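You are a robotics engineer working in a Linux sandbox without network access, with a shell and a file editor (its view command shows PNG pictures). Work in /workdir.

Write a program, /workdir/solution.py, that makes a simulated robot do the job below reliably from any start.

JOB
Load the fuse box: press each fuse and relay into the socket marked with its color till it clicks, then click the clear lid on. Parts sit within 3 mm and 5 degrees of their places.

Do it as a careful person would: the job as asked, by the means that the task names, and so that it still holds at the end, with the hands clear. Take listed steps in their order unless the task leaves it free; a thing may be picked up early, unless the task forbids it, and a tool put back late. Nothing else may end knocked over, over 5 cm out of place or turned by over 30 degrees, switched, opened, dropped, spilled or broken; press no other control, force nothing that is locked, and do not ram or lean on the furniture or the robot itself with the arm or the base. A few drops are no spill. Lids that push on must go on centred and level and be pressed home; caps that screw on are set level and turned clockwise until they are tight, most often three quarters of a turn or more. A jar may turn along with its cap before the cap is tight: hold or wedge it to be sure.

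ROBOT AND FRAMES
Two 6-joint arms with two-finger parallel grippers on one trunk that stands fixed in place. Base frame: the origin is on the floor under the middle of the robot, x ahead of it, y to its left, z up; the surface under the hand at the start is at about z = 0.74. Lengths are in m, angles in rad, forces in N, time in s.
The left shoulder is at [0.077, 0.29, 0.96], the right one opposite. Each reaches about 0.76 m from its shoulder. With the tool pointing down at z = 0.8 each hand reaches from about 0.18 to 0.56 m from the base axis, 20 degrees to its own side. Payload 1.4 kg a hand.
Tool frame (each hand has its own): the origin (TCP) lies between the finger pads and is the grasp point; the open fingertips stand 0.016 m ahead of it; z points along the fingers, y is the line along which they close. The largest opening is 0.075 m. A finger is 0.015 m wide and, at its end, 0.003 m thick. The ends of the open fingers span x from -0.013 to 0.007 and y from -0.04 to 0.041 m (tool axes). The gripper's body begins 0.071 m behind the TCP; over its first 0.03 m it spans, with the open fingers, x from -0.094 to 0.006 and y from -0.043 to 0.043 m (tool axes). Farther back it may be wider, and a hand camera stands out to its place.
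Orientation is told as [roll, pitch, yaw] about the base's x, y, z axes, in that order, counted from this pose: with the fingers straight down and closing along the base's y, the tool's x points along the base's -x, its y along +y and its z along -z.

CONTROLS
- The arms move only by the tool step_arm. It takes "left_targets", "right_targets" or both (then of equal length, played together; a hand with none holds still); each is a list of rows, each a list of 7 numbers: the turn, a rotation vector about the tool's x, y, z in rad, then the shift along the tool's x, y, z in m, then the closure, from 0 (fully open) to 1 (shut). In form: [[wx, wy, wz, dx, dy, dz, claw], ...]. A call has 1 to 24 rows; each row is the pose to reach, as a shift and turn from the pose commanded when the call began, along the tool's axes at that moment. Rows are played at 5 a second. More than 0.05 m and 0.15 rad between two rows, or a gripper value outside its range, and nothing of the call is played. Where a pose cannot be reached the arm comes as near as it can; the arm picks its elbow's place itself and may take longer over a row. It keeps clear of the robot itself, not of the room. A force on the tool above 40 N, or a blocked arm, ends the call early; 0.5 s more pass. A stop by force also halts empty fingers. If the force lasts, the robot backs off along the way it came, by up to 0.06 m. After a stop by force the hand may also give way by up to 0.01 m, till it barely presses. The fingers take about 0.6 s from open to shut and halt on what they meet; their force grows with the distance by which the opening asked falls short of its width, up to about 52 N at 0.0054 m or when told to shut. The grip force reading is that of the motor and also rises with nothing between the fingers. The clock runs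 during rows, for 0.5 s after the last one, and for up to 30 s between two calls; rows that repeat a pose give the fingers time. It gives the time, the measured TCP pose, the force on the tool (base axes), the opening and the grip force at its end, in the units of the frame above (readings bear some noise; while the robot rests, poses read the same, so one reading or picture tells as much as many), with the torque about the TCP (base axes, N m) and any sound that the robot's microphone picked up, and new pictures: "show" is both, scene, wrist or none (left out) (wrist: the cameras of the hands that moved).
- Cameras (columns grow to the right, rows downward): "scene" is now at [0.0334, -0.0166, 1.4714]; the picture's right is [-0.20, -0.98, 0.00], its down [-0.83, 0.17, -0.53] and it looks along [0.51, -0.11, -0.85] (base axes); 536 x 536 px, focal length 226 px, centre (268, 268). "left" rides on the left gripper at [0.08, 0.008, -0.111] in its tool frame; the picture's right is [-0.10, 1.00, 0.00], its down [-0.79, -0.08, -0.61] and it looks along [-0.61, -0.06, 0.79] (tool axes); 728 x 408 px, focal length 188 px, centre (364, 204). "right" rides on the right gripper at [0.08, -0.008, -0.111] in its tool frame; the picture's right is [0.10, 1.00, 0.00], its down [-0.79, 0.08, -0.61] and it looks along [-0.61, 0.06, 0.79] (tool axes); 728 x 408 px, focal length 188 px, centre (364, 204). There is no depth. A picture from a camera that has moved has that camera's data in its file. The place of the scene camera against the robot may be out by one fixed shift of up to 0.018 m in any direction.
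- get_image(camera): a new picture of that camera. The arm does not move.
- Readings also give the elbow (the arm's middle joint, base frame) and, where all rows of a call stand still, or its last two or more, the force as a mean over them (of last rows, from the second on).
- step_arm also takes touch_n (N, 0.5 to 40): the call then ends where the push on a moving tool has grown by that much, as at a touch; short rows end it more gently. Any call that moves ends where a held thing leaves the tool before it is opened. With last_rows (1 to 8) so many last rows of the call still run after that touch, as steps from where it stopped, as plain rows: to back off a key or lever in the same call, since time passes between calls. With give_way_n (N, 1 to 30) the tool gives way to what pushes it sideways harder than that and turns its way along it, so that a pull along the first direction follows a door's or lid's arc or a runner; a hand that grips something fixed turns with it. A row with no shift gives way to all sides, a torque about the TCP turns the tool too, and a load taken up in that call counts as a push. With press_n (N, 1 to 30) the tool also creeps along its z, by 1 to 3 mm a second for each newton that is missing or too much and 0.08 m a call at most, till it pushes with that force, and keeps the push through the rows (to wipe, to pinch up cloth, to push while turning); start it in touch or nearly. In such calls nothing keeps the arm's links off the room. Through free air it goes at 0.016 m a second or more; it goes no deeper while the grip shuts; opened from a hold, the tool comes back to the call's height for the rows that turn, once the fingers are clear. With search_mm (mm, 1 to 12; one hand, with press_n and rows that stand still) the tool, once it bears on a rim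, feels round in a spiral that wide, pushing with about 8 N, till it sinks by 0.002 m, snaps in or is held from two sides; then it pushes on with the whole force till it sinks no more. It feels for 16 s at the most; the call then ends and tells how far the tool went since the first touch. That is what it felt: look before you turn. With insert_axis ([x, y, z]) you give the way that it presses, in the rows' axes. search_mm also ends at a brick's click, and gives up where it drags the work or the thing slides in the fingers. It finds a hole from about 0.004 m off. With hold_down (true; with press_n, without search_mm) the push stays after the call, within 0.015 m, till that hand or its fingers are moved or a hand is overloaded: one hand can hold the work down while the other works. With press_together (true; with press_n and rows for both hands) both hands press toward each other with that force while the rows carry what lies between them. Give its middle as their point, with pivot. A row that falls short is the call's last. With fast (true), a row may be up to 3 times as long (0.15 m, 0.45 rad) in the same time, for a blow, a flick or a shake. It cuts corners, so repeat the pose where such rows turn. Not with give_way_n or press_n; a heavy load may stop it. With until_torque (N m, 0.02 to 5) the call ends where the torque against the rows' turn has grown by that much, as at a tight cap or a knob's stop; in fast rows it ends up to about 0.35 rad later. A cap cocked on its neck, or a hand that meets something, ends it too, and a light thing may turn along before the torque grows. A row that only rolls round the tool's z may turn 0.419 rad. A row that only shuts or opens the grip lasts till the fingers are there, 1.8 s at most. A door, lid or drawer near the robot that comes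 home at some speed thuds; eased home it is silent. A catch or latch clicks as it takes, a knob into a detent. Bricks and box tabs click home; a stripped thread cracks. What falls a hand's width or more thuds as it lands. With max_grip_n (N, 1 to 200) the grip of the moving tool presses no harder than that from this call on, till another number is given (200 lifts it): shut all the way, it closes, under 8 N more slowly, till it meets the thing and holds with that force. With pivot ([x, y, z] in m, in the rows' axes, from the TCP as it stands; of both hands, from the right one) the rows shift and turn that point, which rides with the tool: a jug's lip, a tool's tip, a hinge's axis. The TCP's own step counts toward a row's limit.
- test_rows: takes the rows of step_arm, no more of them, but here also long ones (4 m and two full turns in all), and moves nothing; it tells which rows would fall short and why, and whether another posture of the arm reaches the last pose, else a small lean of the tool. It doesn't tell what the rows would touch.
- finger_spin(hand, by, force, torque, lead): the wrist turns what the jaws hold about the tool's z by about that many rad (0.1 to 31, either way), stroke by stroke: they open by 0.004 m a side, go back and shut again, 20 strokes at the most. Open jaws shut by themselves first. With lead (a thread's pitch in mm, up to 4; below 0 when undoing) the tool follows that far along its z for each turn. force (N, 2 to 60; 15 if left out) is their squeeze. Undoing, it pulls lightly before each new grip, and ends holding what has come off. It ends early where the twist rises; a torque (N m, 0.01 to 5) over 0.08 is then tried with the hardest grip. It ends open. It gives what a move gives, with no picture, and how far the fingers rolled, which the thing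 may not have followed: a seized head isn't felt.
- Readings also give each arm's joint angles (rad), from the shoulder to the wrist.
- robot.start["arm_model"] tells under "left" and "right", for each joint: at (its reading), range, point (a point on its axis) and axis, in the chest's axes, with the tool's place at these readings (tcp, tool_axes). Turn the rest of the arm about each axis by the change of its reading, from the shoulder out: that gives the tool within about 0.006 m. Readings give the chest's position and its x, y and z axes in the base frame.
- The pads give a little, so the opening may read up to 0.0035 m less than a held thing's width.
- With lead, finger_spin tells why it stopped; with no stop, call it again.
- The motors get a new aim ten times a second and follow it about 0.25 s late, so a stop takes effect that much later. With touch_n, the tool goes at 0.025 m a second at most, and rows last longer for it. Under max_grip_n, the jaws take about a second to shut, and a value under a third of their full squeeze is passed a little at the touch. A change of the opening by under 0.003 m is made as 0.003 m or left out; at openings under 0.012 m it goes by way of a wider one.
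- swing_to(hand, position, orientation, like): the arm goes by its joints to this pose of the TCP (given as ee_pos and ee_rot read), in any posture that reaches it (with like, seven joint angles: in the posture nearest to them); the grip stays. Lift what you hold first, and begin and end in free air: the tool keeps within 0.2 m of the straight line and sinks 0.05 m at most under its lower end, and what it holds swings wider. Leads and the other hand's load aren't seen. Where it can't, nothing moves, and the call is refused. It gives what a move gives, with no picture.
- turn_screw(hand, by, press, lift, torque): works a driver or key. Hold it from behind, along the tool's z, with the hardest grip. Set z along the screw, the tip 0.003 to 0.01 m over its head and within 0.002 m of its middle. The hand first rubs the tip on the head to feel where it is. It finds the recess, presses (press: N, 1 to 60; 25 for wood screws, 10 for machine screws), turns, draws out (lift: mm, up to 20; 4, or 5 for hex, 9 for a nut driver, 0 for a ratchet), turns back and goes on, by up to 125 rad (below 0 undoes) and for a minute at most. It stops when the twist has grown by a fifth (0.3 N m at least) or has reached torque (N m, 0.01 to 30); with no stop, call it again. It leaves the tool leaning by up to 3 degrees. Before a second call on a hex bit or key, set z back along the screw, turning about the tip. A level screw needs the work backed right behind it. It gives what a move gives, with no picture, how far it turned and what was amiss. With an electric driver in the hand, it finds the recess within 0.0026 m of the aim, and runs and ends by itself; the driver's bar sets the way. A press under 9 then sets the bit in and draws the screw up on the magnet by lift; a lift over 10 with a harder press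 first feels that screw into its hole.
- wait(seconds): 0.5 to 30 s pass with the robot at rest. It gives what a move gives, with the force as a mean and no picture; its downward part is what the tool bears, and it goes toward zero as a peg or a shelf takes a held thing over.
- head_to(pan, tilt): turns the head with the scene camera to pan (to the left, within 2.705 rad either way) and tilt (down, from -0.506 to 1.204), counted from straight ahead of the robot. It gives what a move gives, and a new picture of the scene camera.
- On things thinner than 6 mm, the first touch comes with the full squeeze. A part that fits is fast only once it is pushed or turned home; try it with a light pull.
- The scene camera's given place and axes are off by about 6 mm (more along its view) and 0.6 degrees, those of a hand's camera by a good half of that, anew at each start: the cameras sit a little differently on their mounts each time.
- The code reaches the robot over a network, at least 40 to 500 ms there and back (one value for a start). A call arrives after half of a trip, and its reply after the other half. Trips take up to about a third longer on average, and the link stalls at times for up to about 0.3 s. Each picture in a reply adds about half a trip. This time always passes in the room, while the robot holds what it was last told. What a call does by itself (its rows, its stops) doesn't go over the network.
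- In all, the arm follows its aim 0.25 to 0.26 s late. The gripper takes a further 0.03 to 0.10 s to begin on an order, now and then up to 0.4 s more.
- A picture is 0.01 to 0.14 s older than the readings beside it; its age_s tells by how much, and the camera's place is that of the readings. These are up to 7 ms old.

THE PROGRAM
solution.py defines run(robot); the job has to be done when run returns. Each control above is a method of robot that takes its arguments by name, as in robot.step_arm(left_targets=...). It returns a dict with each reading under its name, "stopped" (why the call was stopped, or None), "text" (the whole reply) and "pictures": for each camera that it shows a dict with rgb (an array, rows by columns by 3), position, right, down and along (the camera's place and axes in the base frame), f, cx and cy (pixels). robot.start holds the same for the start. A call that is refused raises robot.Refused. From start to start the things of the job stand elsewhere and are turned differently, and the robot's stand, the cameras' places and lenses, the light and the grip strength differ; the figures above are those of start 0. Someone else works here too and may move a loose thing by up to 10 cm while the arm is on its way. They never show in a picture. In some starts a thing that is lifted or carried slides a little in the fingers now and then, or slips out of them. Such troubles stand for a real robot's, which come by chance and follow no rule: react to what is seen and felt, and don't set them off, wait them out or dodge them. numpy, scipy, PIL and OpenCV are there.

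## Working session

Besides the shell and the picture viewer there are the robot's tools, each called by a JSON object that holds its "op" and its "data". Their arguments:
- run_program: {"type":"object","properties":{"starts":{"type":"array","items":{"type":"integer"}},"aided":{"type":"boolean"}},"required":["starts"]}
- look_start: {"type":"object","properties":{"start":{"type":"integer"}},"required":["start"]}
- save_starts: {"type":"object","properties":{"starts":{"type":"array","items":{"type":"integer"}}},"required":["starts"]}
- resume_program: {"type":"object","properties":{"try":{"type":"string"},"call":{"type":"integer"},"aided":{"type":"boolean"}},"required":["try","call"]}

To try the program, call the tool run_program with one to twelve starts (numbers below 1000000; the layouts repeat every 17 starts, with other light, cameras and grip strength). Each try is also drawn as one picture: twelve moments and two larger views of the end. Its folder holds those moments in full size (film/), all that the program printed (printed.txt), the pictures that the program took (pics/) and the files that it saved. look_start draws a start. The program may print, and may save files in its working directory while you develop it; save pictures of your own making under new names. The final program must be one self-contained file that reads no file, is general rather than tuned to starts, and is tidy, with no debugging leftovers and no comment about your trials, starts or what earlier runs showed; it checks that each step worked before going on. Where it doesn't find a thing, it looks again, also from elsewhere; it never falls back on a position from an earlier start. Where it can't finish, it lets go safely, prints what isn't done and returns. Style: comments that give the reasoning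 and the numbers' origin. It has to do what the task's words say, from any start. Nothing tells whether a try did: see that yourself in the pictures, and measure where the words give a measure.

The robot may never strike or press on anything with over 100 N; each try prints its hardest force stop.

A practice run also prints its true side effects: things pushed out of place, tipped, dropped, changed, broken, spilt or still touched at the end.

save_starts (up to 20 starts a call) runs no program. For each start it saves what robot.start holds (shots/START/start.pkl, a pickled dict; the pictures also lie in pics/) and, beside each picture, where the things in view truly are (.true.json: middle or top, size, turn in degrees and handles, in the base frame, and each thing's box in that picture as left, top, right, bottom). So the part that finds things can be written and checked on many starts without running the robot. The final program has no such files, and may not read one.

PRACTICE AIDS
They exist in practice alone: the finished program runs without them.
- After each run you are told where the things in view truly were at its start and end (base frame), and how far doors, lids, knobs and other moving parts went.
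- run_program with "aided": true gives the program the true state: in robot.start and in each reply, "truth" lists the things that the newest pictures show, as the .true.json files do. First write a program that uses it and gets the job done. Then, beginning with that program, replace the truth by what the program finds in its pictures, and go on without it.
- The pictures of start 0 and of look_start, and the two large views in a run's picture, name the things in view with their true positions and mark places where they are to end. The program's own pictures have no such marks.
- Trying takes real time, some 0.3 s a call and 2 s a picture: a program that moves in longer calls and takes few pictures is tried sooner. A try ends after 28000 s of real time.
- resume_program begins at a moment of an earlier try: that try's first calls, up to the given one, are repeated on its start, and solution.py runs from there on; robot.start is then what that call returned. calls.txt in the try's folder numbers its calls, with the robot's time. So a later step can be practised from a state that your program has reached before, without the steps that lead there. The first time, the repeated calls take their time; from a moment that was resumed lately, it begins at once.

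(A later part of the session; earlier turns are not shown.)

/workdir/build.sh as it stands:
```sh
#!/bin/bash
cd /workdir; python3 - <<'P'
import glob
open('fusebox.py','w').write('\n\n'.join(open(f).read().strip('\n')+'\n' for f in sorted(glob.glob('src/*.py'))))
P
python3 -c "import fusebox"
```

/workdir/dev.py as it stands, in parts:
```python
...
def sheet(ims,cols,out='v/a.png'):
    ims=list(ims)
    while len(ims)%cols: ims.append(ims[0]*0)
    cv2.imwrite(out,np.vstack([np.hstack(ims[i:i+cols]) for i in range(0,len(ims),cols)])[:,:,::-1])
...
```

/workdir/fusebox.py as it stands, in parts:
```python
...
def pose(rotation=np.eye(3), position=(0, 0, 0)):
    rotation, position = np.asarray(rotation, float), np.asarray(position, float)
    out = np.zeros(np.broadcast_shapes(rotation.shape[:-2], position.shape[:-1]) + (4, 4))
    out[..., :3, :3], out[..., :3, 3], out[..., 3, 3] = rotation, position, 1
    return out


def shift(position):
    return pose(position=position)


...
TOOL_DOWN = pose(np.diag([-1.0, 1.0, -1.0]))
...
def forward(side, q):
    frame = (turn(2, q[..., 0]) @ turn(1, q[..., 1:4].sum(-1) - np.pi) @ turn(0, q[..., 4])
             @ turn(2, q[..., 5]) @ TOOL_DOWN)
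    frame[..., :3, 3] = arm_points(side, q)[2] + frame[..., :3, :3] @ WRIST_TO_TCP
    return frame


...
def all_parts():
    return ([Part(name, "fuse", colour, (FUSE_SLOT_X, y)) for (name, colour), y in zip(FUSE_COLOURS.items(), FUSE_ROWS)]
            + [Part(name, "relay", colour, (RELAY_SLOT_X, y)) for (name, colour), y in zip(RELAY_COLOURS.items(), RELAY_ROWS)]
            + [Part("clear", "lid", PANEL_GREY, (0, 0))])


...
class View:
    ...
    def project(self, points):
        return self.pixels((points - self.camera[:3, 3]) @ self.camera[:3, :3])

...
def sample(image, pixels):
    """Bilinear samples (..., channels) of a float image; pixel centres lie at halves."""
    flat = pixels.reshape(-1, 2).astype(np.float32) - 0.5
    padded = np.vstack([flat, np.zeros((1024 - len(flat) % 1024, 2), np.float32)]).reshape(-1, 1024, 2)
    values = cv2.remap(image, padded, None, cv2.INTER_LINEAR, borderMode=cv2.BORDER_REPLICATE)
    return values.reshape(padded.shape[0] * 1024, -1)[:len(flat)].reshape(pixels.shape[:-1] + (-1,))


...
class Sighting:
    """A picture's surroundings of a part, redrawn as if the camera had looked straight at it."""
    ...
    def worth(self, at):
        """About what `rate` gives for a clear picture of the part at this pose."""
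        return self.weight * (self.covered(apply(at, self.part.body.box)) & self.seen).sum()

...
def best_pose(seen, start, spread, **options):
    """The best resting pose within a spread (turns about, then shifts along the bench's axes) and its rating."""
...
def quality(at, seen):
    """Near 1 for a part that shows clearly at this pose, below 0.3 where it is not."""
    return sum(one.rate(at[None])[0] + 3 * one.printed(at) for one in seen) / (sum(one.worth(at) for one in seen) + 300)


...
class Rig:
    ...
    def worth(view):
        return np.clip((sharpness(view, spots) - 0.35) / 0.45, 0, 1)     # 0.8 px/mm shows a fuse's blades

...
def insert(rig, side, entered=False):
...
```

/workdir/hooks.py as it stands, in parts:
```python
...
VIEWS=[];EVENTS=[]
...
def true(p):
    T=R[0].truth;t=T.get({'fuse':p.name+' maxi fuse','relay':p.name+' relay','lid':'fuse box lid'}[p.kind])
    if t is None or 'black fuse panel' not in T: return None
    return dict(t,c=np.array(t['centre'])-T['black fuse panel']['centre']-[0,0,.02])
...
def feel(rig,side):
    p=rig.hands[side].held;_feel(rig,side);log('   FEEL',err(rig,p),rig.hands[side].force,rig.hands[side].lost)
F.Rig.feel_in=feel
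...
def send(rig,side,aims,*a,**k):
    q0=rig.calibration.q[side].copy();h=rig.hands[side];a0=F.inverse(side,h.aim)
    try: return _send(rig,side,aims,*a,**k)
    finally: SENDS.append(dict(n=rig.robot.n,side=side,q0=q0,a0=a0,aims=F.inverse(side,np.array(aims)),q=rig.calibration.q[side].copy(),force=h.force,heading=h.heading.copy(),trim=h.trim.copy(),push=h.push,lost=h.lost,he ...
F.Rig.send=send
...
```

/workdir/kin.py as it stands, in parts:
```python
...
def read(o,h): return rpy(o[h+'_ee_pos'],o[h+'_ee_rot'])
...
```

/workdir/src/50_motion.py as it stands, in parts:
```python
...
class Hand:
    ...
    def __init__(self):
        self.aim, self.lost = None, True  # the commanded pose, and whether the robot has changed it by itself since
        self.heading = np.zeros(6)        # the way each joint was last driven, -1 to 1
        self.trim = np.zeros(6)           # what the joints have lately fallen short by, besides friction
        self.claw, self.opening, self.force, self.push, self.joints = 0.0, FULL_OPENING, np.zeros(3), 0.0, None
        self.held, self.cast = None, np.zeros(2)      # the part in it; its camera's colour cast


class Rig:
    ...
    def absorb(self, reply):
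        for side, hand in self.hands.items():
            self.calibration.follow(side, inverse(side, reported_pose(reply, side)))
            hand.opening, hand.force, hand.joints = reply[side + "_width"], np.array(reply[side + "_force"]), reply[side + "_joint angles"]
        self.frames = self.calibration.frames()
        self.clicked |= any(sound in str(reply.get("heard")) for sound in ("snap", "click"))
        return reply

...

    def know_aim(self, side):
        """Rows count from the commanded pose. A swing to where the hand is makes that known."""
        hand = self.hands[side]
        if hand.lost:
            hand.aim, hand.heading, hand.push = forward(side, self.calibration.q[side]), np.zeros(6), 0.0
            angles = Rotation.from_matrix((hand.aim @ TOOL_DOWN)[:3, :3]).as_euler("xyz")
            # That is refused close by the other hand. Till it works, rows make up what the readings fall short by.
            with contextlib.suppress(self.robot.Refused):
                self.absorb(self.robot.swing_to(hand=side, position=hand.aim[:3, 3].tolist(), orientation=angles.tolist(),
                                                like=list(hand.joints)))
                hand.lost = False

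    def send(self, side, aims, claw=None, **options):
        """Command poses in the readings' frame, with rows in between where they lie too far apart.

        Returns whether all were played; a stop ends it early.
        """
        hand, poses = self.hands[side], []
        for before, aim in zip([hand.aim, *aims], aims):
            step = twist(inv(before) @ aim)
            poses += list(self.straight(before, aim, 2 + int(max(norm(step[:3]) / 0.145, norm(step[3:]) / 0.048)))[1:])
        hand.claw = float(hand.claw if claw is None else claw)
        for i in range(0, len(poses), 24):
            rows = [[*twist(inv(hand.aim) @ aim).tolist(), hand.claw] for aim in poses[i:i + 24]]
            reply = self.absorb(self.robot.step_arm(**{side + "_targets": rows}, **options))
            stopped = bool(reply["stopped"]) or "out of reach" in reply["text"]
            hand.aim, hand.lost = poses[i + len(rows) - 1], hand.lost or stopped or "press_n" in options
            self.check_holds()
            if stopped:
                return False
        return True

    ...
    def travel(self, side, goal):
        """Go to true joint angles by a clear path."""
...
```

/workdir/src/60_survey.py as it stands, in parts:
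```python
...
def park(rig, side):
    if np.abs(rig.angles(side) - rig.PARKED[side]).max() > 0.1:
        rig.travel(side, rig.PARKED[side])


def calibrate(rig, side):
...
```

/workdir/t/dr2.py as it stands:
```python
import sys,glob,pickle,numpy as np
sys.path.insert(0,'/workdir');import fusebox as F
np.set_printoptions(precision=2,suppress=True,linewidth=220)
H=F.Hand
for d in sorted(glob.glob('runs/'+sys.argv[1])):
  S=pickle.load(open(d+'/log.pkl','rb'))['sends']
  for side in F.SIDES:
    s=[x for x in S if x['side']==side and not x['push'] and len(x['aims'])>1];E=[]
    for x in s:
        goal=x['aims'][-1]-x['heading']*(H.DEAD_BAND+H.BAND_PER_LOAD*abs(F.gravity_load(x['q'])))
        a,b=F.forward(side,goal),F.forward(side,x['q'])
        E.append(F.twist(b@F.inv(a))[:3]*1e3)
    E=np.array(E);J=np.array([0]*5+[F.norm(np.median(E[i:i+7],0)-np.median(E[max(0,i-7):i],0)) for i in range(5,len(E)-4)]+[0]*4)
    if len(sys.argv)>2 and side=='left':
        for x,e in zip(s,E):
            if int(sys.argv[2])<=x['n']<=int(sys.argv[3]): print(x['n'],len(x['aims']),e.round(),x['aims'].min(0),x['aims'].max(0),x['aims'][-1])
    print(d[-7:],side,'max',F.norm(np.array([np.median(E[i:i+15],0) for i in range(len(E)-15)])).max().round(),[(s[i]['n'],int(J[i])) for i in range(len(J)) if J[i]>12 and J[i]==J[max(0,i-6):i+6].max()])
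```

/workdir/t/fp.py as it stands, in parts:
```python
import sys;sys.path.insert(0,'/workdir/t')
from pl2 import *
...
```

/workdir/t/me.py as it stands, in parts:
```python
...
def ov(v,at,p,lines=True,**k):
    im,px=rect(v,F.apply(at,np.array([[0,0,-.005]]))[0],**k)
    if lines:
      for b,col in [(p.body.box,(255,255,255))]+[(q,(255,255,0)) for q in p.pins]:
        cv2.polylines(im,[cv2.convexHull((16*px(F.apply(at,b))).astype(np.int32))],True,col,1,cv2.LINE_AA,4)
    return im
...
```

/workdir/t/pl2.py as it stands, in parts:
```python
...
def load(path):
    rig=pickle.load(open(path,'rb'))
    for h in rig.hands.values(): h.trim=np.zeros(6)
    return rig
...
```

```bash
cd /workdir; ./py t/dr2.py 024_start44 354 400 | cut -c1-170; ./py t/dr2.py 024_start44 484 520 | cut -c1-170; grep '!' runs/024_start44/log.txt | grep -v "snap\|it sank" | cut -c1-250; sed -n '361,372p' runs/024_start44/calls.txt | tr '\n' ';'
```

```text
368 11 [10. -5. 15.] [-0.29  0.43  1.67 -0.   -0.74  0.12] [-0.25  0.6   2.13  0.34 -0.47  0.7 ] [-0.25  0.43  2.13  0.34 -0.47  0.12]
370 15 [13. -5. 12.] [-0.44  0.15  2.16 -0.12 -0.43  0.18] [-0.26  0.4   2.54  0.3   0.45  1.21] [-0.44  0.19  2.54 -0.03  0.45  1.21]
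373 9 [ 16. -14.  12.] [-0.41  0.13  2.29  0.03 -0.03  1.22] [-0.23  0.3   2.49  0.47  0.43  1.43] [-0.23  0.3   2.29  0.47 -0.03  1.43]
375 4 [ 11. -14.   6.] [-0.24  0.29  2.32  0.4  -0.03  1.42] [-0.24  0.33  2.32  0.43 -0.01  1.42] [-0.24  0.33  2.32  0.4  -0.03  1.42]
376 3 [ 19. -10.  10.] [-0.25  0.33  2.3   0.42 -0.04  1.42] [-0.24  0.33  2.31  0.42 -0.03  1.42] [-0.25  0.33  2.3   0.42 -0.04  1.42]
377 3 [ 14. -23.  11.] [-0.25  0.33  2.3   0.4  -0.04  1.42] [-0.25  0.34  2.3   0.42 -0.04  1.42] [-0.25  0.34  2.3   0.4  -0.04  1.42]
378 5 [ 10. -16.  11.] [-0.25  0.35  2.32  0.29 -0.05  1.41] [-0.25  0.43  2.34  0.38 -0.04  1.42] [-0.25  0.43  2.34  0.29 -0.05  1.41]
380 6 [15. -9. 11.] [-0.25  0.28  2.29  0.33 -0.04  1.42] [-0.24  0.39  2.33  0.46 -0.04  1.42] [-0.24  0.28  2.29  0.46 -0.04  1.42]
381 10 [ 23. -13.  16.] [-0.39  0.32  1.76  0.47 -0.87  1.44] [-0.25  0.66  2.27  0.53 -0.08  1.58] [-0.39  0.66  1.76  0.53 -0.87  1.58]
390 6 [11. -6.  6.] [-0.37  0.58  1.7   0.55 -0.86  1.45] [-0.29  0.62  1.76  0.74 -0.86  1.56] [-0.29  0.58  1.7   0.74 -0.86  1.45]
391 16 [ 7. -5. 12.] [-0.28 -0.18  1.71  0.76 -0.81  0.06] [ 0.1   0.56  1.76  1.26 -0.    1.41] [ 0.1  -0.18  1.76  1.26 -0.    0.06]
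393 21 [ 11. -13.  18.] [-0.29 -0.15  1.23 -0.52 -1.36  0.12] [ 0.07  1.19  1.74  1.21 -0.03  1.32] [-0.29  1.19  1.23 -0.52 -1.36  1.32]
start44 left max 53.0 [(370, 22), (393, 17), (512, 17), (617, 18), (820, 12), (893, 13), (901, 14)]
start44 right max 9.0 []
485 14 [18. -9. 31.] [-0.45  1.14  0.53  0.55  0.29  0.46] [-0.41  1.3   0.86  0.58  0.56  1.58] [-0.45  1.3   0.53  0.58  0.29  0.46]
487 19 [ 16. -29.  24.] [-0.42 -0.18  0.62  0.58 -0.02  0.06] [0.1  1.2  1.76 1.26 0.31 0.45] [ 0.1  -0.18  1.76  1.26 -0.02  0.06]
488 21 [ 15. -16.  28.] [-0.48 -0.17  0.8   0.06 -0.01 -0.48] [0.06 1.23 1.72 1.22 0.01 0.08] [-0.48  1.23  0.8   0.06 -0.01 -0.48]
490 15 [18. -6. 30.] [-0.45  1.03  0.82  0.09 -0.86 -1.7 ] [-0.31  1.18  1.13  0.22 -0.01 -0.52] [-0.31  1.03  1.13  0.22 -0.86 -1.7 ]
493 38 [ 21. -11.  23.] [-0.62  1.05  0.55  0.22 -0.79 -1.64] [-0.32  1.35  1.13  0.57  0.83  1.82] [-0.48  1.35  0.55  0.57  0.83  1.82]
495 16 [ 16. -15.  26.] [-0.53  1.02  0.61 -0.57 -0.06  1.  ] [-0.28  1.27  1.36  0.5   0.8   1.77] [-0.28  1.02  1.36 -0.57 -0.06  1.  ]
497 13 [  9. -20.  22.] [-0.32  1.03  1.02 -0.52 -0.01  1.03] [-0.28  1.07  1.35  0.35  0.33  1.94] [-0.32  1.07  1.02  0.35  0.33  1.94]
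500 17 [23.  7. 24.] [-0.46  1.05  0.52  0.33  0.29  0.47] [-0.31  1.31  1.05  0.59  0.33  1.88] [-0.46  1.31  0.52  0.59  0.29  0.47]
502 19 [ 16. -32.  29.] [-0.42 -0.18  0.63  0.59 -0.02  0.06] [0.1  1.2  1.76 1.26 0.31 0.46] [ 0.1  -0.18  1.76  1.26 -0.02  0.06]
503 20 [  8. -25.  28.] [-0.44 -0.17  1.   -0.   -0.24 -0.86] [0.06 1.11 1.73 1.22 0.   0.08] [-0.44  1.11  1.   -0.   -0.24 -0.86]
505 23 [19.  5. 27.] [-0.42  1.08  1.04  0.01 -0.19 -0.81] [-0.35  1.1   1.07  0.13  0.37  1.21] [-0.35  1.1   1.07  0.13  0.37  1.21]
507 8 [ 16. -16.  26.] [-0.34  0.96  1.1   0.13  0.17  1.25] [-0.25  1.04  1.14  0.22  0.36  1.77] [-0.25  0.96  1.14  0.22  0.17  1.77]
510 16 [26.  8. 28.] [-0.45  0.98  0.55  0.23  0.22  0.45] [-0.26  1.3   1.13  0.57  0.3   1.72] [-0.45  1.3   0.55  0.57  0.3   0.45]
512 5 [  8. -32.  30.] [-0.45  1.28  0.56  0.49  0.28  0.45] [-0.44  1.33  0.6   0.52  0.3   0.47] [-0.45  1.33  0.56  0.49  0.28  0.47]
513 4 [ 19. -15.  36.] [-0.46  1.33  0.56  0.5   0.27  0.47] [-0.45  1.34  0.58  0.52  0.29  0.47] [-0.46  1.34  0.56  0.52  0.27  0.47]
514 3 [ 19. -18.  32.] [-0.47  1.33  0.56  0.51  0.26  0.45] [-0.46  1.35  0.58  0.51  0.27  0.45] [-0.47  1.35  0.56  0.51  0.26  0.45]
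515 4 [  7. -34.  29.] [-0.46  1.34  0.57  0.46  0.25  0.46] [-0.46  1.36  0.59  0.47  0.26  0.47] [-0.46  1.36  0.57  0.46  0.25  0.47]
516 3 [  9. -34.  34.] [-0.46  1.36  0.58  0.47  0.26  0.47] [-0.46  1.37  0.59  0.49  0.27  0.47] [-0.46  1.37  0.58  0.49  0.27  0.47]
518 6 [ 13. -32.  27.] [-0.46  1.29  0.52  0.49  0.26  0.45] [-0.45  1.31  0.59  0.58  0.27  0.46] [-0.45  1.29  0.52  0.58  0.26  0.45]
519 19 [ 15. -20.  34.] [-0.67  0.5   0.57 -0.9  -0.94  0.08] [-0.46  1.23  2.32  0.54  0.25  0.42] [-0.67  0.5   2.32 -0.9  -0.94  0.19]
start44 left max 53.0 [(370, 22), (393, 17), (512, 17), (617, 18), (820, 12), (893, 13), (901, 14)]
start44 right max 9.0 []
361 778.6 s swing_to;362 779.8 s step_arm;363 779.9 s get_image;364 780.2 s get_image;365 782.0 s step_arm;366 783.8 s step_arm;367 786.9 s step_arm;368 790.0 s step_arm;369 790.1 s get_image;370 794.1 s step_arm;371 794.2 s get_image;372 796.9 s step_arm;
```

```bash
cd /workdir; python3 - <<'P'
def sub(f,a,b,n=1):
    s=open(f).read(); assert s.count(a)==n,(f,a,s.count(a)); open(f,'w').write(s.replace(a,b))
M='src/50_motion.py'
sub(M,'''        self.aim, self.lost = None, True  # the commanded pose, and whether the robot has changed it by itself since
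''','''        self.aim, self.sure = None, False  # the commanded pose, and whether the robot has been told it in full
''')
s=open(M).read()
a=s.index('    def know_aim(self, side):'); b=s.index('    def send(self')
s=s[:a]+'''    def know_aim(self, side):
        """Rows count from the commanded pose, which a stop changes. A swing to where the hand is makes it known again."""
        hand = self.hands[side]
        if hand.aim is None:
            hand.aim, hand.sure, hand.heading, hand.push = forward(side, self.calibration.q[side]), False, np.zeros(6), 0.0
        if not hand.sure:
            angles = Rotation.from_matrix((hand.aim @ TOOL_DOWN)[:3, :3]).as_euler("xyz")
            with contextlib.suppress(self.robot.Refused):        # close by the other hand; the next move tries again
                self.absorb(self.robot.swing_to(hand=side, position=hand.aim[:3, 3].tolist(), orientation=angles.tolist(),
                                                like=list(hand.joints)))
                hand.sure = True

'''+s[b:]
open(M,'w').write(s)
sub(M,'''            stopped = bool(reply["stopped"]) or "out of reach" in reply["text"]
            hand.aim, hand.lost = poses[i + len(rows) - 1], hand.lost or stopped or "press_n" in options
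''','''            hand.aim, stopped = poses[i + len(rows) - 1], reply["stopped"] or "out of reach" in reply["text"]
            if stopped or "press_n" in options:
                for either in self.hands.values():               # the arm that stood still is affected as well
                    either.aim = None
''')
sub('src/60_survey.py','''        rig.travel(side, rig.PARKED[side])
''','''        rig.travel(side, rig.PARKED[side])
        rig.hands[side].sure = False      # so that no error of the aim can build up over many moves
''')
sub('hooks.py',"lost=h.lost,","lost=h.aim is None or not h.sure,")
sub('hooks.py',",rig.hands[side].lost)",",rig.hands[side].sure)")
open('hooks.py','a').write('''
_ll=F.last_look
def ll(rig,side,p):
    before=p.pose.copy()
    try: _ll(rig,side,p)
    finally: EVENTS.append(dict(kind='last',views=[len(VIEWS)-1],name=p.name,before=before,after=p.pose.copy(),true=true(p),fit=p.fit,side=side))
F.last_look=ll
''')
P
./build.sh; cat dev.py | head -70; cat t/me.py; grep -B3 "not where" runs/024_start{42,45,47,49}/log.txt | grep -v "^--" | grep "INSPECT\|not where" | cut -c10-150
```

```text
import sys;sys.path.insert(0,'/workdir')
import fusebox as F,numpy as np,cv2,pickle
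np.set_printoptions(precision=1,suppress=True,linewidth=200)
def crop(v,centre,half,s,marks=(),gain=1,text=None):
    """upright crop round pixel centre; marks = [(pixels,colour)]"""
    hx,hy=(half,half) if np.isscalar(half) else half
    c=np.array(centre,float);A=np.array([[-s,0,(c[0]-.5+hx)*s-.5],[0,-s,(c[1]-.5+hy)*s-.5]])
    im=cv2.warpAffine(np.clip(v.rgb*float(gain),0,255).astype(np.uint8),A,(int(2*hx*s),int(2*hy*s)),flags=cv2.INTER_CUBIC)
    for u,col in marks:
        for p in np.reshape(u,(-1,2)):
            q=((c+[hx,hy]-p)*s-.5)
            if abs(q).max()<1e4: cv2.circle(im,tuple((q*16).round().astype(int).tolist()),12,col,-1,cv2.LINE_AA,4)
    if text: cv2.putText(im,text,(2,12),cv2.FONT_HERSHEY_SIMPLEX,.4,(0,0,0),3);cv2.putText(im,text,(2,12),cv2.FONT_HERSHEY_SIMPLEX,.4,(255,255,0),1)
    return im
def sheet(ims,cols,out='v/a.png'):
    ims=list(ims)
    while len(ims)%cols: ims.append(ims[0]*0)
    cv2.imwrite(out,np.vstack([np.hstack(ims[i:i+cols]) for i in range(0,len(ims),cols)])[:,:,::-1])
import glob,os
def load(run):
    if not os.path.isdir(str(run)): run=sorted(glob.glob('/workdir/runs/%03d_*'%run))[0]
    L=pickle.load(open(run+'/log.pkl','rb'));V=L['views'];L['dir']=run
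    files={s:[f for f in sorted(glob.glob(run+'/pics/*_%s.png'%s),key=lambda f:int(os.path.basename(f).split('_')[0])) if not os.path.basename(f).startswith('000_')] for s in F.SIDES}
    k={s:0 for s in F.SIDES}
    for v in V:
        v.file=files[v.side][k[v.side]];k[v.side]+=1;v.hands=[(f,F.LINK if t=='link' else F.hand_solid(t[0],{True:5,False:2}[t[1]] if isinstance(t[1],bool) else t[1],*t[2:])) for f,t in v.hands];v.__class__=Lazy
    return L
class Lazy(F.View):
    @property
    def rgb(s):
        if s.__dict__.get('rgb') is None: s.__dict__['rgb']=np.ascontiguousarray(cv2.imread(s.file)[:,:,::-1])
        return s.__dict__['rgb']
import json
def truth_of(L):
    """true part centres in the bench frame (from the start's files and the run)"""
    n=int(L['dir'].split('start')[-1])%17;T={}
    for f in glob.glob('/workdir/shots/%d/pics/*.true.json'%n):
        for x in json.load(open(f))['things']: T[x['name']]=x
    T.update(L.get('truth') or {})
    o=np.array(T['black fuse panel']['centre'])+[0,0,.02];out={}
    for k,x in T.items(): out[k.replace('maxi ','')]=dict(x,c=np.array(x['centre'])-o)
    out['clear lid']=out.get('fuse box lid');return out
SURVEYS=sorted(glob.glob('/workdir/runs/01[45]_start*'),key=lambda d:int(d.split('start')[-1]))
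# show measure events: run dir, event numbers
from dev import *
def rect(v,c,half=.036,N=300,gamma=.7):
    eye=v.camera[:3,3];ah=F.unit(c-eye);d=F.norm(c-eye);up=F.UP if abs(ah[2])<.95 else np.array([1.,0,0]);r=F.unit(np.cross(ah,up));dn=np.cross(ah,r)
    b,a=F.grid(*[(np.arange(N)+.5-N/2)/N*2*half]*2);P=c+a[:,None]*r+b[:,None]*dn;u=(v.project(P)-.5).astype(np.float32).reshape(N,N,2)
    im=cv2.remap(v.rgb,u,None,cv2.INTER_CUBIC);im=(255*(im/255.)**gamma).astype(np.uint8)
    def px(Q): q=(Q-eye)@np.c_[r,dn,ah];return q[:,:2]/q[:,2:]*d/half*N/2+N/2-.5
    return im,px
def ov(v,at,p,lines=True,**k):
    im,px=rect(v,F.apply(at,np.array([[0,0,-.005]]))[0],**k)
    if lines:
      for b,col in [(p.body.box,(255,255,255))]+[(q,(255,255,0)) for q in p.pins]:
        cv2.polylines(im,[cv2.convexHull((16*px(F.apply(at,b))).astype(np.int32))],True,col,1,cv2.LINE_AA,4)
    return im
if __name__=='__main__':
    P={p.name:p for p in F.all_parts()};ims=[]
    for k in sys.argv[1:]:
        if '_' in k: L=load(glob.glob('runs/%s'%k)[0]);V=L['views'];continue
        e=L['events'][int(k)];p=P[e['name']]
        for i in e['views']:
            ims+=[ov(V[i],e['tool']@e['after'],p,lines=l) for l in(False,True)];cv2.putText(ims[-2],'#%s %s'%(k,V[i].side),(2,14),0,.5,(255,255,0),1)
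    sheet(ims,4)
start42/log.txt-[363 888] INSPECT fan relay v89-90 q0.79 at[-232.  193.  -41.] e[ 0.1 -0.1  0. ] tilt 90.0/90
start42/log.txt:[366 896] >> the fan relay is not where it was
start45/log.txt-[47 130] INSPECT orange fuse v16-17 q0.97 at[ 94.  45. -36.] e[ 1.9 -0.5 -1.6] tilt 90.0/95
start45/log.txt:[50 135] >> the orange fuse is not where it was
start45/log.txt-[300 708] INSPECT brown fuse v76-77 q0.59 at[159. 255. -36.] e[ 1.1 -0.1  0.4] tilt 90.0/90
start45/log.txt:[303 716] >> the brown fuse is not where it was
start47/log.txt-[594 1283] INSPECT orange fuse v134-135 q1.18 at[ 60. 161. -36.] e[ 1.5 -0.3  0.4] tilt 90.0/90
start47/log.txt:[598 1295] >> the orange fuse is not where it was
start49/log.txt-[89 209] INSPECT fan relay v23-31 q0.37 at[161. 151. -28.] e[ 1.5  0.5 -1.8] tilt 90.2/90
start49/log.txt:[94 224] >> the fan relay is not where it was
start49/log.txt-[100 242] INSPECT fan relay v33-34 q0.58 at[159. 150. -26.] e[ 0.5 -0.4  0. ] tilt 90.0/90
start49/log.txt:[103 248] >> the fan relay is not where it was
start49/log.txt-[400 887] INSPECT fan relay v103-105 q0.24 at[160. 151. -26.] e[1.3 0.6 0. ] tilt 90.0/90
start49/log.txt:[403 895] >> the fan relay is not where it was
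start49/log.txt-[410 916] INSPECT fan relay v107-108 q0.23 at[159. 150. -27.] e[ 0.4  0.4 -1. ] tilt 92.1/90
start49/log.txt:[413 925] >> the fan relay is not where it was
start49/log.txt-[425 953] INSPECT fan relay v110-114 q0.46 at[161. 150. -26.] e[ 1.7 -0.4  0. ] tilt 90.0/90
start49/log.txt:[428 961] >> the fan relay is not where it was
start49/log.txt-[435 981] INSPECT fan relay v116-117 q0.55 at[160. 150. -26.] e[0.9 0.2 0. ] tilt 90.0/90
start49/log.txt:[438 989] >> the fan relay is not where it was
start49/log.txt-[658 1434] INSPECT fan relay v172-173 q0.42 at[161. 149. -26.] e[ 3.3 -0.5  0. ] tilt 90.0/90
start49/log.txt:[661 1443] >> the fan relay is not where it was
start49/log.txt-[668 1464] INSPECT fan relay v175-176 q0.34 at[161. 151. -28.] e[ 3.3  0.8 -1.7] tilt 90.4/90
start49/log.txt:[671 1472] >> the fan relay is not where it was
```

```bash
cd /workdir; cat > t/lv.py <<'P'
import sys;sys.path.insert(0,'/workdir/t')
from me import *
P={p.name:p for p in F.all_parts()};ims=[]
for k in sys.argv[1:]:
    if '_' in k: L=load(glob.glob('runs/%s'%k)[0]);V=L['views'];continue
    name,i=k.split(':');v=V[int(i)];p=P[name];at=v.parts[name]
    if at is None: at=F.shift(v.true[name]['c'])
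    things=[(np.eye(4),F.FIXTURES),(np.eye(4),F.LEAFLET)]+[(a,P[n].solid) for n,a in v.parts.items() if n!=name and a is not None]
    s=F.Sighting(v,p,at,things);b,_=F.best_pose([s],at,(0,0,.03,.002,.002,0),first=300,rounds=5,crowd=60,elite=5)
    im=ov(v,at,p,N=240,half=.0384,gamma=1);t=v.true[name]
    cv2.putText(im,'%s q%.2f w%d'%(k,F.quality(b,[s]),s.worth(at)),(2,14),0,.45,(255,255,0),1)
    ev=cv2.resize(np.dstack([np.clip(-s.own,0,1)*255,np.clip(s.own,0,1)*255,~s.seen*120]).astype(np.uint8),(240,240),interpolation=0)
    print(k,v.found,v.innov[3:],t and (at[:3,3]-t['c'])*1e3,t and t['n']-v.n,(b-at)[:3,3]*1e3,sample:=F.sample(v.smooth,v.project(at[None,:3,3])))
    ims+=[im,ev]
sheet(ims,6)
P
./py t/lv.py 024_start49 fan:32 fan:35 fan:106 fan:103 fan:104 024_start44 orange:117 yellow:166 yellow:167 024_start42 fan:91 024_start45 orange:18 brown:78 024_start47 orange:136
```

```text
fan:32 {'panel': np.float64(0.734375), 'bench': np.float64(0.9459459459459459)} [-0.1 -0.1  0.1] [ 7.1  0.5 -1.8] 0 [ 5.1 -4.9  0. ] [[29.9 55.  46.6]]
fan:35 {'bench': np.float64(0.9117647058823529)} [-0.1 -0.6  0.1] [ 6.  -0.8  0. ] 0 [1.4 0.2 0. ] [[29.3 57.6 47.3]]
fan:106 {'bench': np.float64(0.9571428571428572)} [ 0.  -0.3  0.1] [6.8 0.3 0. ] 0 [ 1.7 -0.8  0. ] [[27.3 50.3 41.3]]
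fan:103 {'bench': np.float64(1.0)} [-0.2  0.3 -0. ] [ 6.  -0.8  0. ] 0 [1.1 1.1 0. ] [[36.2 64.8 51.6]]
fan:104 {'panel': np.float64(0.672566371681416), 'bench': np.float64(1.0)} [ 0.3  0.  -0.4] [ 6.  -0.8  0. ] 0 [0.4 1.8 0. ] [[25.5 49.8 41.2]]
orange:117 {} [0. 0. 0.] [7.9 0.1 0.4] 0 [ 7.6 -4.5  0. ] [[158.3  93.1  70.5]]/workdir/fusebox.py:730: RuntimeWarning: invalid value encountered in scalar power
  self.weight = min(view.focal * MM / ((centre - self.eye) @ view.camera[:3, 2]), 1.5) ** 1.5
Traceback (most recent call last):
  File "/workdir/t/lv.py", line 11, in <module>
    cv2.putText(im,'%s q%.2f w%d'%(k,F.quality(b,[s]),s.worth(at)),(2,14),0,.45,(255,255,0),1)
                   ~~~~~~~~~~~~~~^~~~~~~~~~~~~~~~~~~~~~~~~~~~~~~~~
ValueError: cannot convert float NaN to integer
```

```bash
cd /workdir; grep -n "yellow" runs/024_start44/log.txt | head -8 | cut -c1-160; python3 - <<'P'
import sys;sys.path.insert(0,'/workdir')
from dev import *
L=load('runs/024_start44')
print([(i,v.n,(v.parts['yellow'][:3,3]*1e3).round().tolist() if v.parts['yellow'] is not None else None) for i,v in enumerate(L['views']) if 664<v.n<690 or 735<v.n<745])
P
./py t/lv.py 024_start49 fan:32 fan:35 fan:106 fan:103 024_start44 orange:117 yellow:167 yellow:168 yellow:169 024_start42 fan:91 024_start45 orange:18 brown:78 024_start47 orange:136
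```

```text
190:[678 1394]  search yellow fuse q0.09
191:[711 1449] >> the yellow fuse is nowhere to be seen
192:[712 1453]  search yellow fuse q0.09
194:[744 1520]  search yellow fuse q0.07
195:[779 1586] >> the yellow fuse is nowhere to be seen
196:[780 1591]  search yellow fuse q0.07
198:[811 1655] INSPECT yellow fuse v215-228 q1.50 at[ 41. 362. -51.] e[1.1 1.5 0.4] tilt 90.0/90
202:[819 1669] >> the left fingers came down on something beside the yellow fuse
[(166, 667, [35.0, 361.0, -51.0]), (167, 676, [35.0, 361.0, -51.0]), (168, 678, [35.0, 361.0, -51.0]), (169, 680, [35.0, 361.0, -51.0]), (170, 682, [35.0, 361.0, -51.0]), (171, 684, [35.0, 361.0, -51.0]), (172, 686, [35.0, 361.0, -51.0]), (173, 688, None), (195, 736, None), (196, 740, [34.0, 360.0, -49.0]), (197, 742, [34.0, 360.0, -49.0]), (198, 744, [35.0, 362.0, -51.0])]
fan:32 {'panel': np.float64(0.734375), 'bench': np.float64(0.9459459459459459)} [-0.1 -0.1  0.1] [ 7.1  0.5 -1.8] 0 [ 5.1 -4.9  0. ] [[29.9 55.  46.6]]
fan:35 {'bench': np.float64(0.9117647058823529)} [-0.1 -0.6  0.1] [ 6.  -0.8  0. ] 0 [1.4 0.2 0. ] [[29.3 57.6 47.3]]
fan:106 {'bench': np.float64(0.9571428571428572)} [ 0.  -0.3  0.1] [6.8 0.3 0. ] 0 [ 1.7 -0.8  0. ] [[27.3 50.3 41.3]]
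fan:103 {'bench': np.float64(1.0)} [-0.2  0.3 -0. ] [ 6.  -0.8  0. ] 0 [1.1 1.1 0. ] [[36.2 64.8 51.6]]
orange:117 {} [0. 0. 0.] [7.9 0.1 0.4] 0 [ 7.8 -5.1  0. ] [[158.3  93.1  70.5]]
yellow:167 {'bench': np.float64(0.7)} [-0.4 -0.3 -0.1] [-4.9  1.4  0.4] 0 [0.2 0.2 0. ] [[214.8 177.3  32. ]]
yellow:168 {} [0. 0. 0.] [-4.9  1.4  0.4] 0 [ 3.6 -9.2  0. ] [[79.  90.6 76. ]]
yellow:169 {'bench': np.float64(0.676923076923077)} [-0.4 -0.7 -0.8] [-4.9  1.4  0.4] 0 [-0.3  0.5  0. ] [[179.4 150.5  57.7]]
fan:91 {} [0. 0. 0.] [4.5 3.2 0. ] 0 [ 1.2 -0.3  0. ] [[58.3 95.4 86.4]]
orange:18 {'panel': np.float64(0.6666666666666666), 'bench': np.float64(0.8666666666666667)} [ 0.7 -0.1  0.5] [-13.1  66.2   0.4] 0 [-9.7  2.8  0. ] [[89.8 80.1 63.9]]
brown:78 {'bench': np.float64(0.953125)} [-0.1 -1.  -0.5] [0.9 6.1 0.4] 0 [-6.6  0.   0. ] [[128.2 125.5 119.5]]
orange:136 {} [0. 0. 0.] [-4.8 -0.9  0.4] 0 [-0.4  7.5  0. ] [[84.9 72.2 56. ]]
```

```bash
cd /workdir; ls; cat build.sh; wc -l src/*.py
```

```text
__pycache__
build.sh
dev.py
devsol.py
fusebox.py
hooks.py
kin.py
loc.py
mem.log
mont.py
pics
py
runs
shots
solution.py
src
src_bak_018
src_bak_021
start0
t
v
#!/bin/bash
cd /workdir; python3 - <<'P'
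import glob
open('fusebox.py','w').write('\n\n'.join(open(f).read().strip('\n')+'\n' for f in sorted(glob.glob('src/*.py'))))
P
python3 -c "import fusebox"
   262 src/10_geometry.py
   186 src/20_equipment.py
   166 src/30_pictures.py
   336 src/35_parts.py
    62 src/37_lid.py
   138 src/40_calibration.py
   321 src/50_motion.py
   174 src/60_survey.py
   189 src/70_grasps.py
   259 src/80_steps.py
   116 src/90_job.py
  2209 total
Context 5: full job in src/90_job.py; backup src_bak_021
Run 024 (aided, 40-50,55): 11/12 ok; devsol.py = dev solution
```

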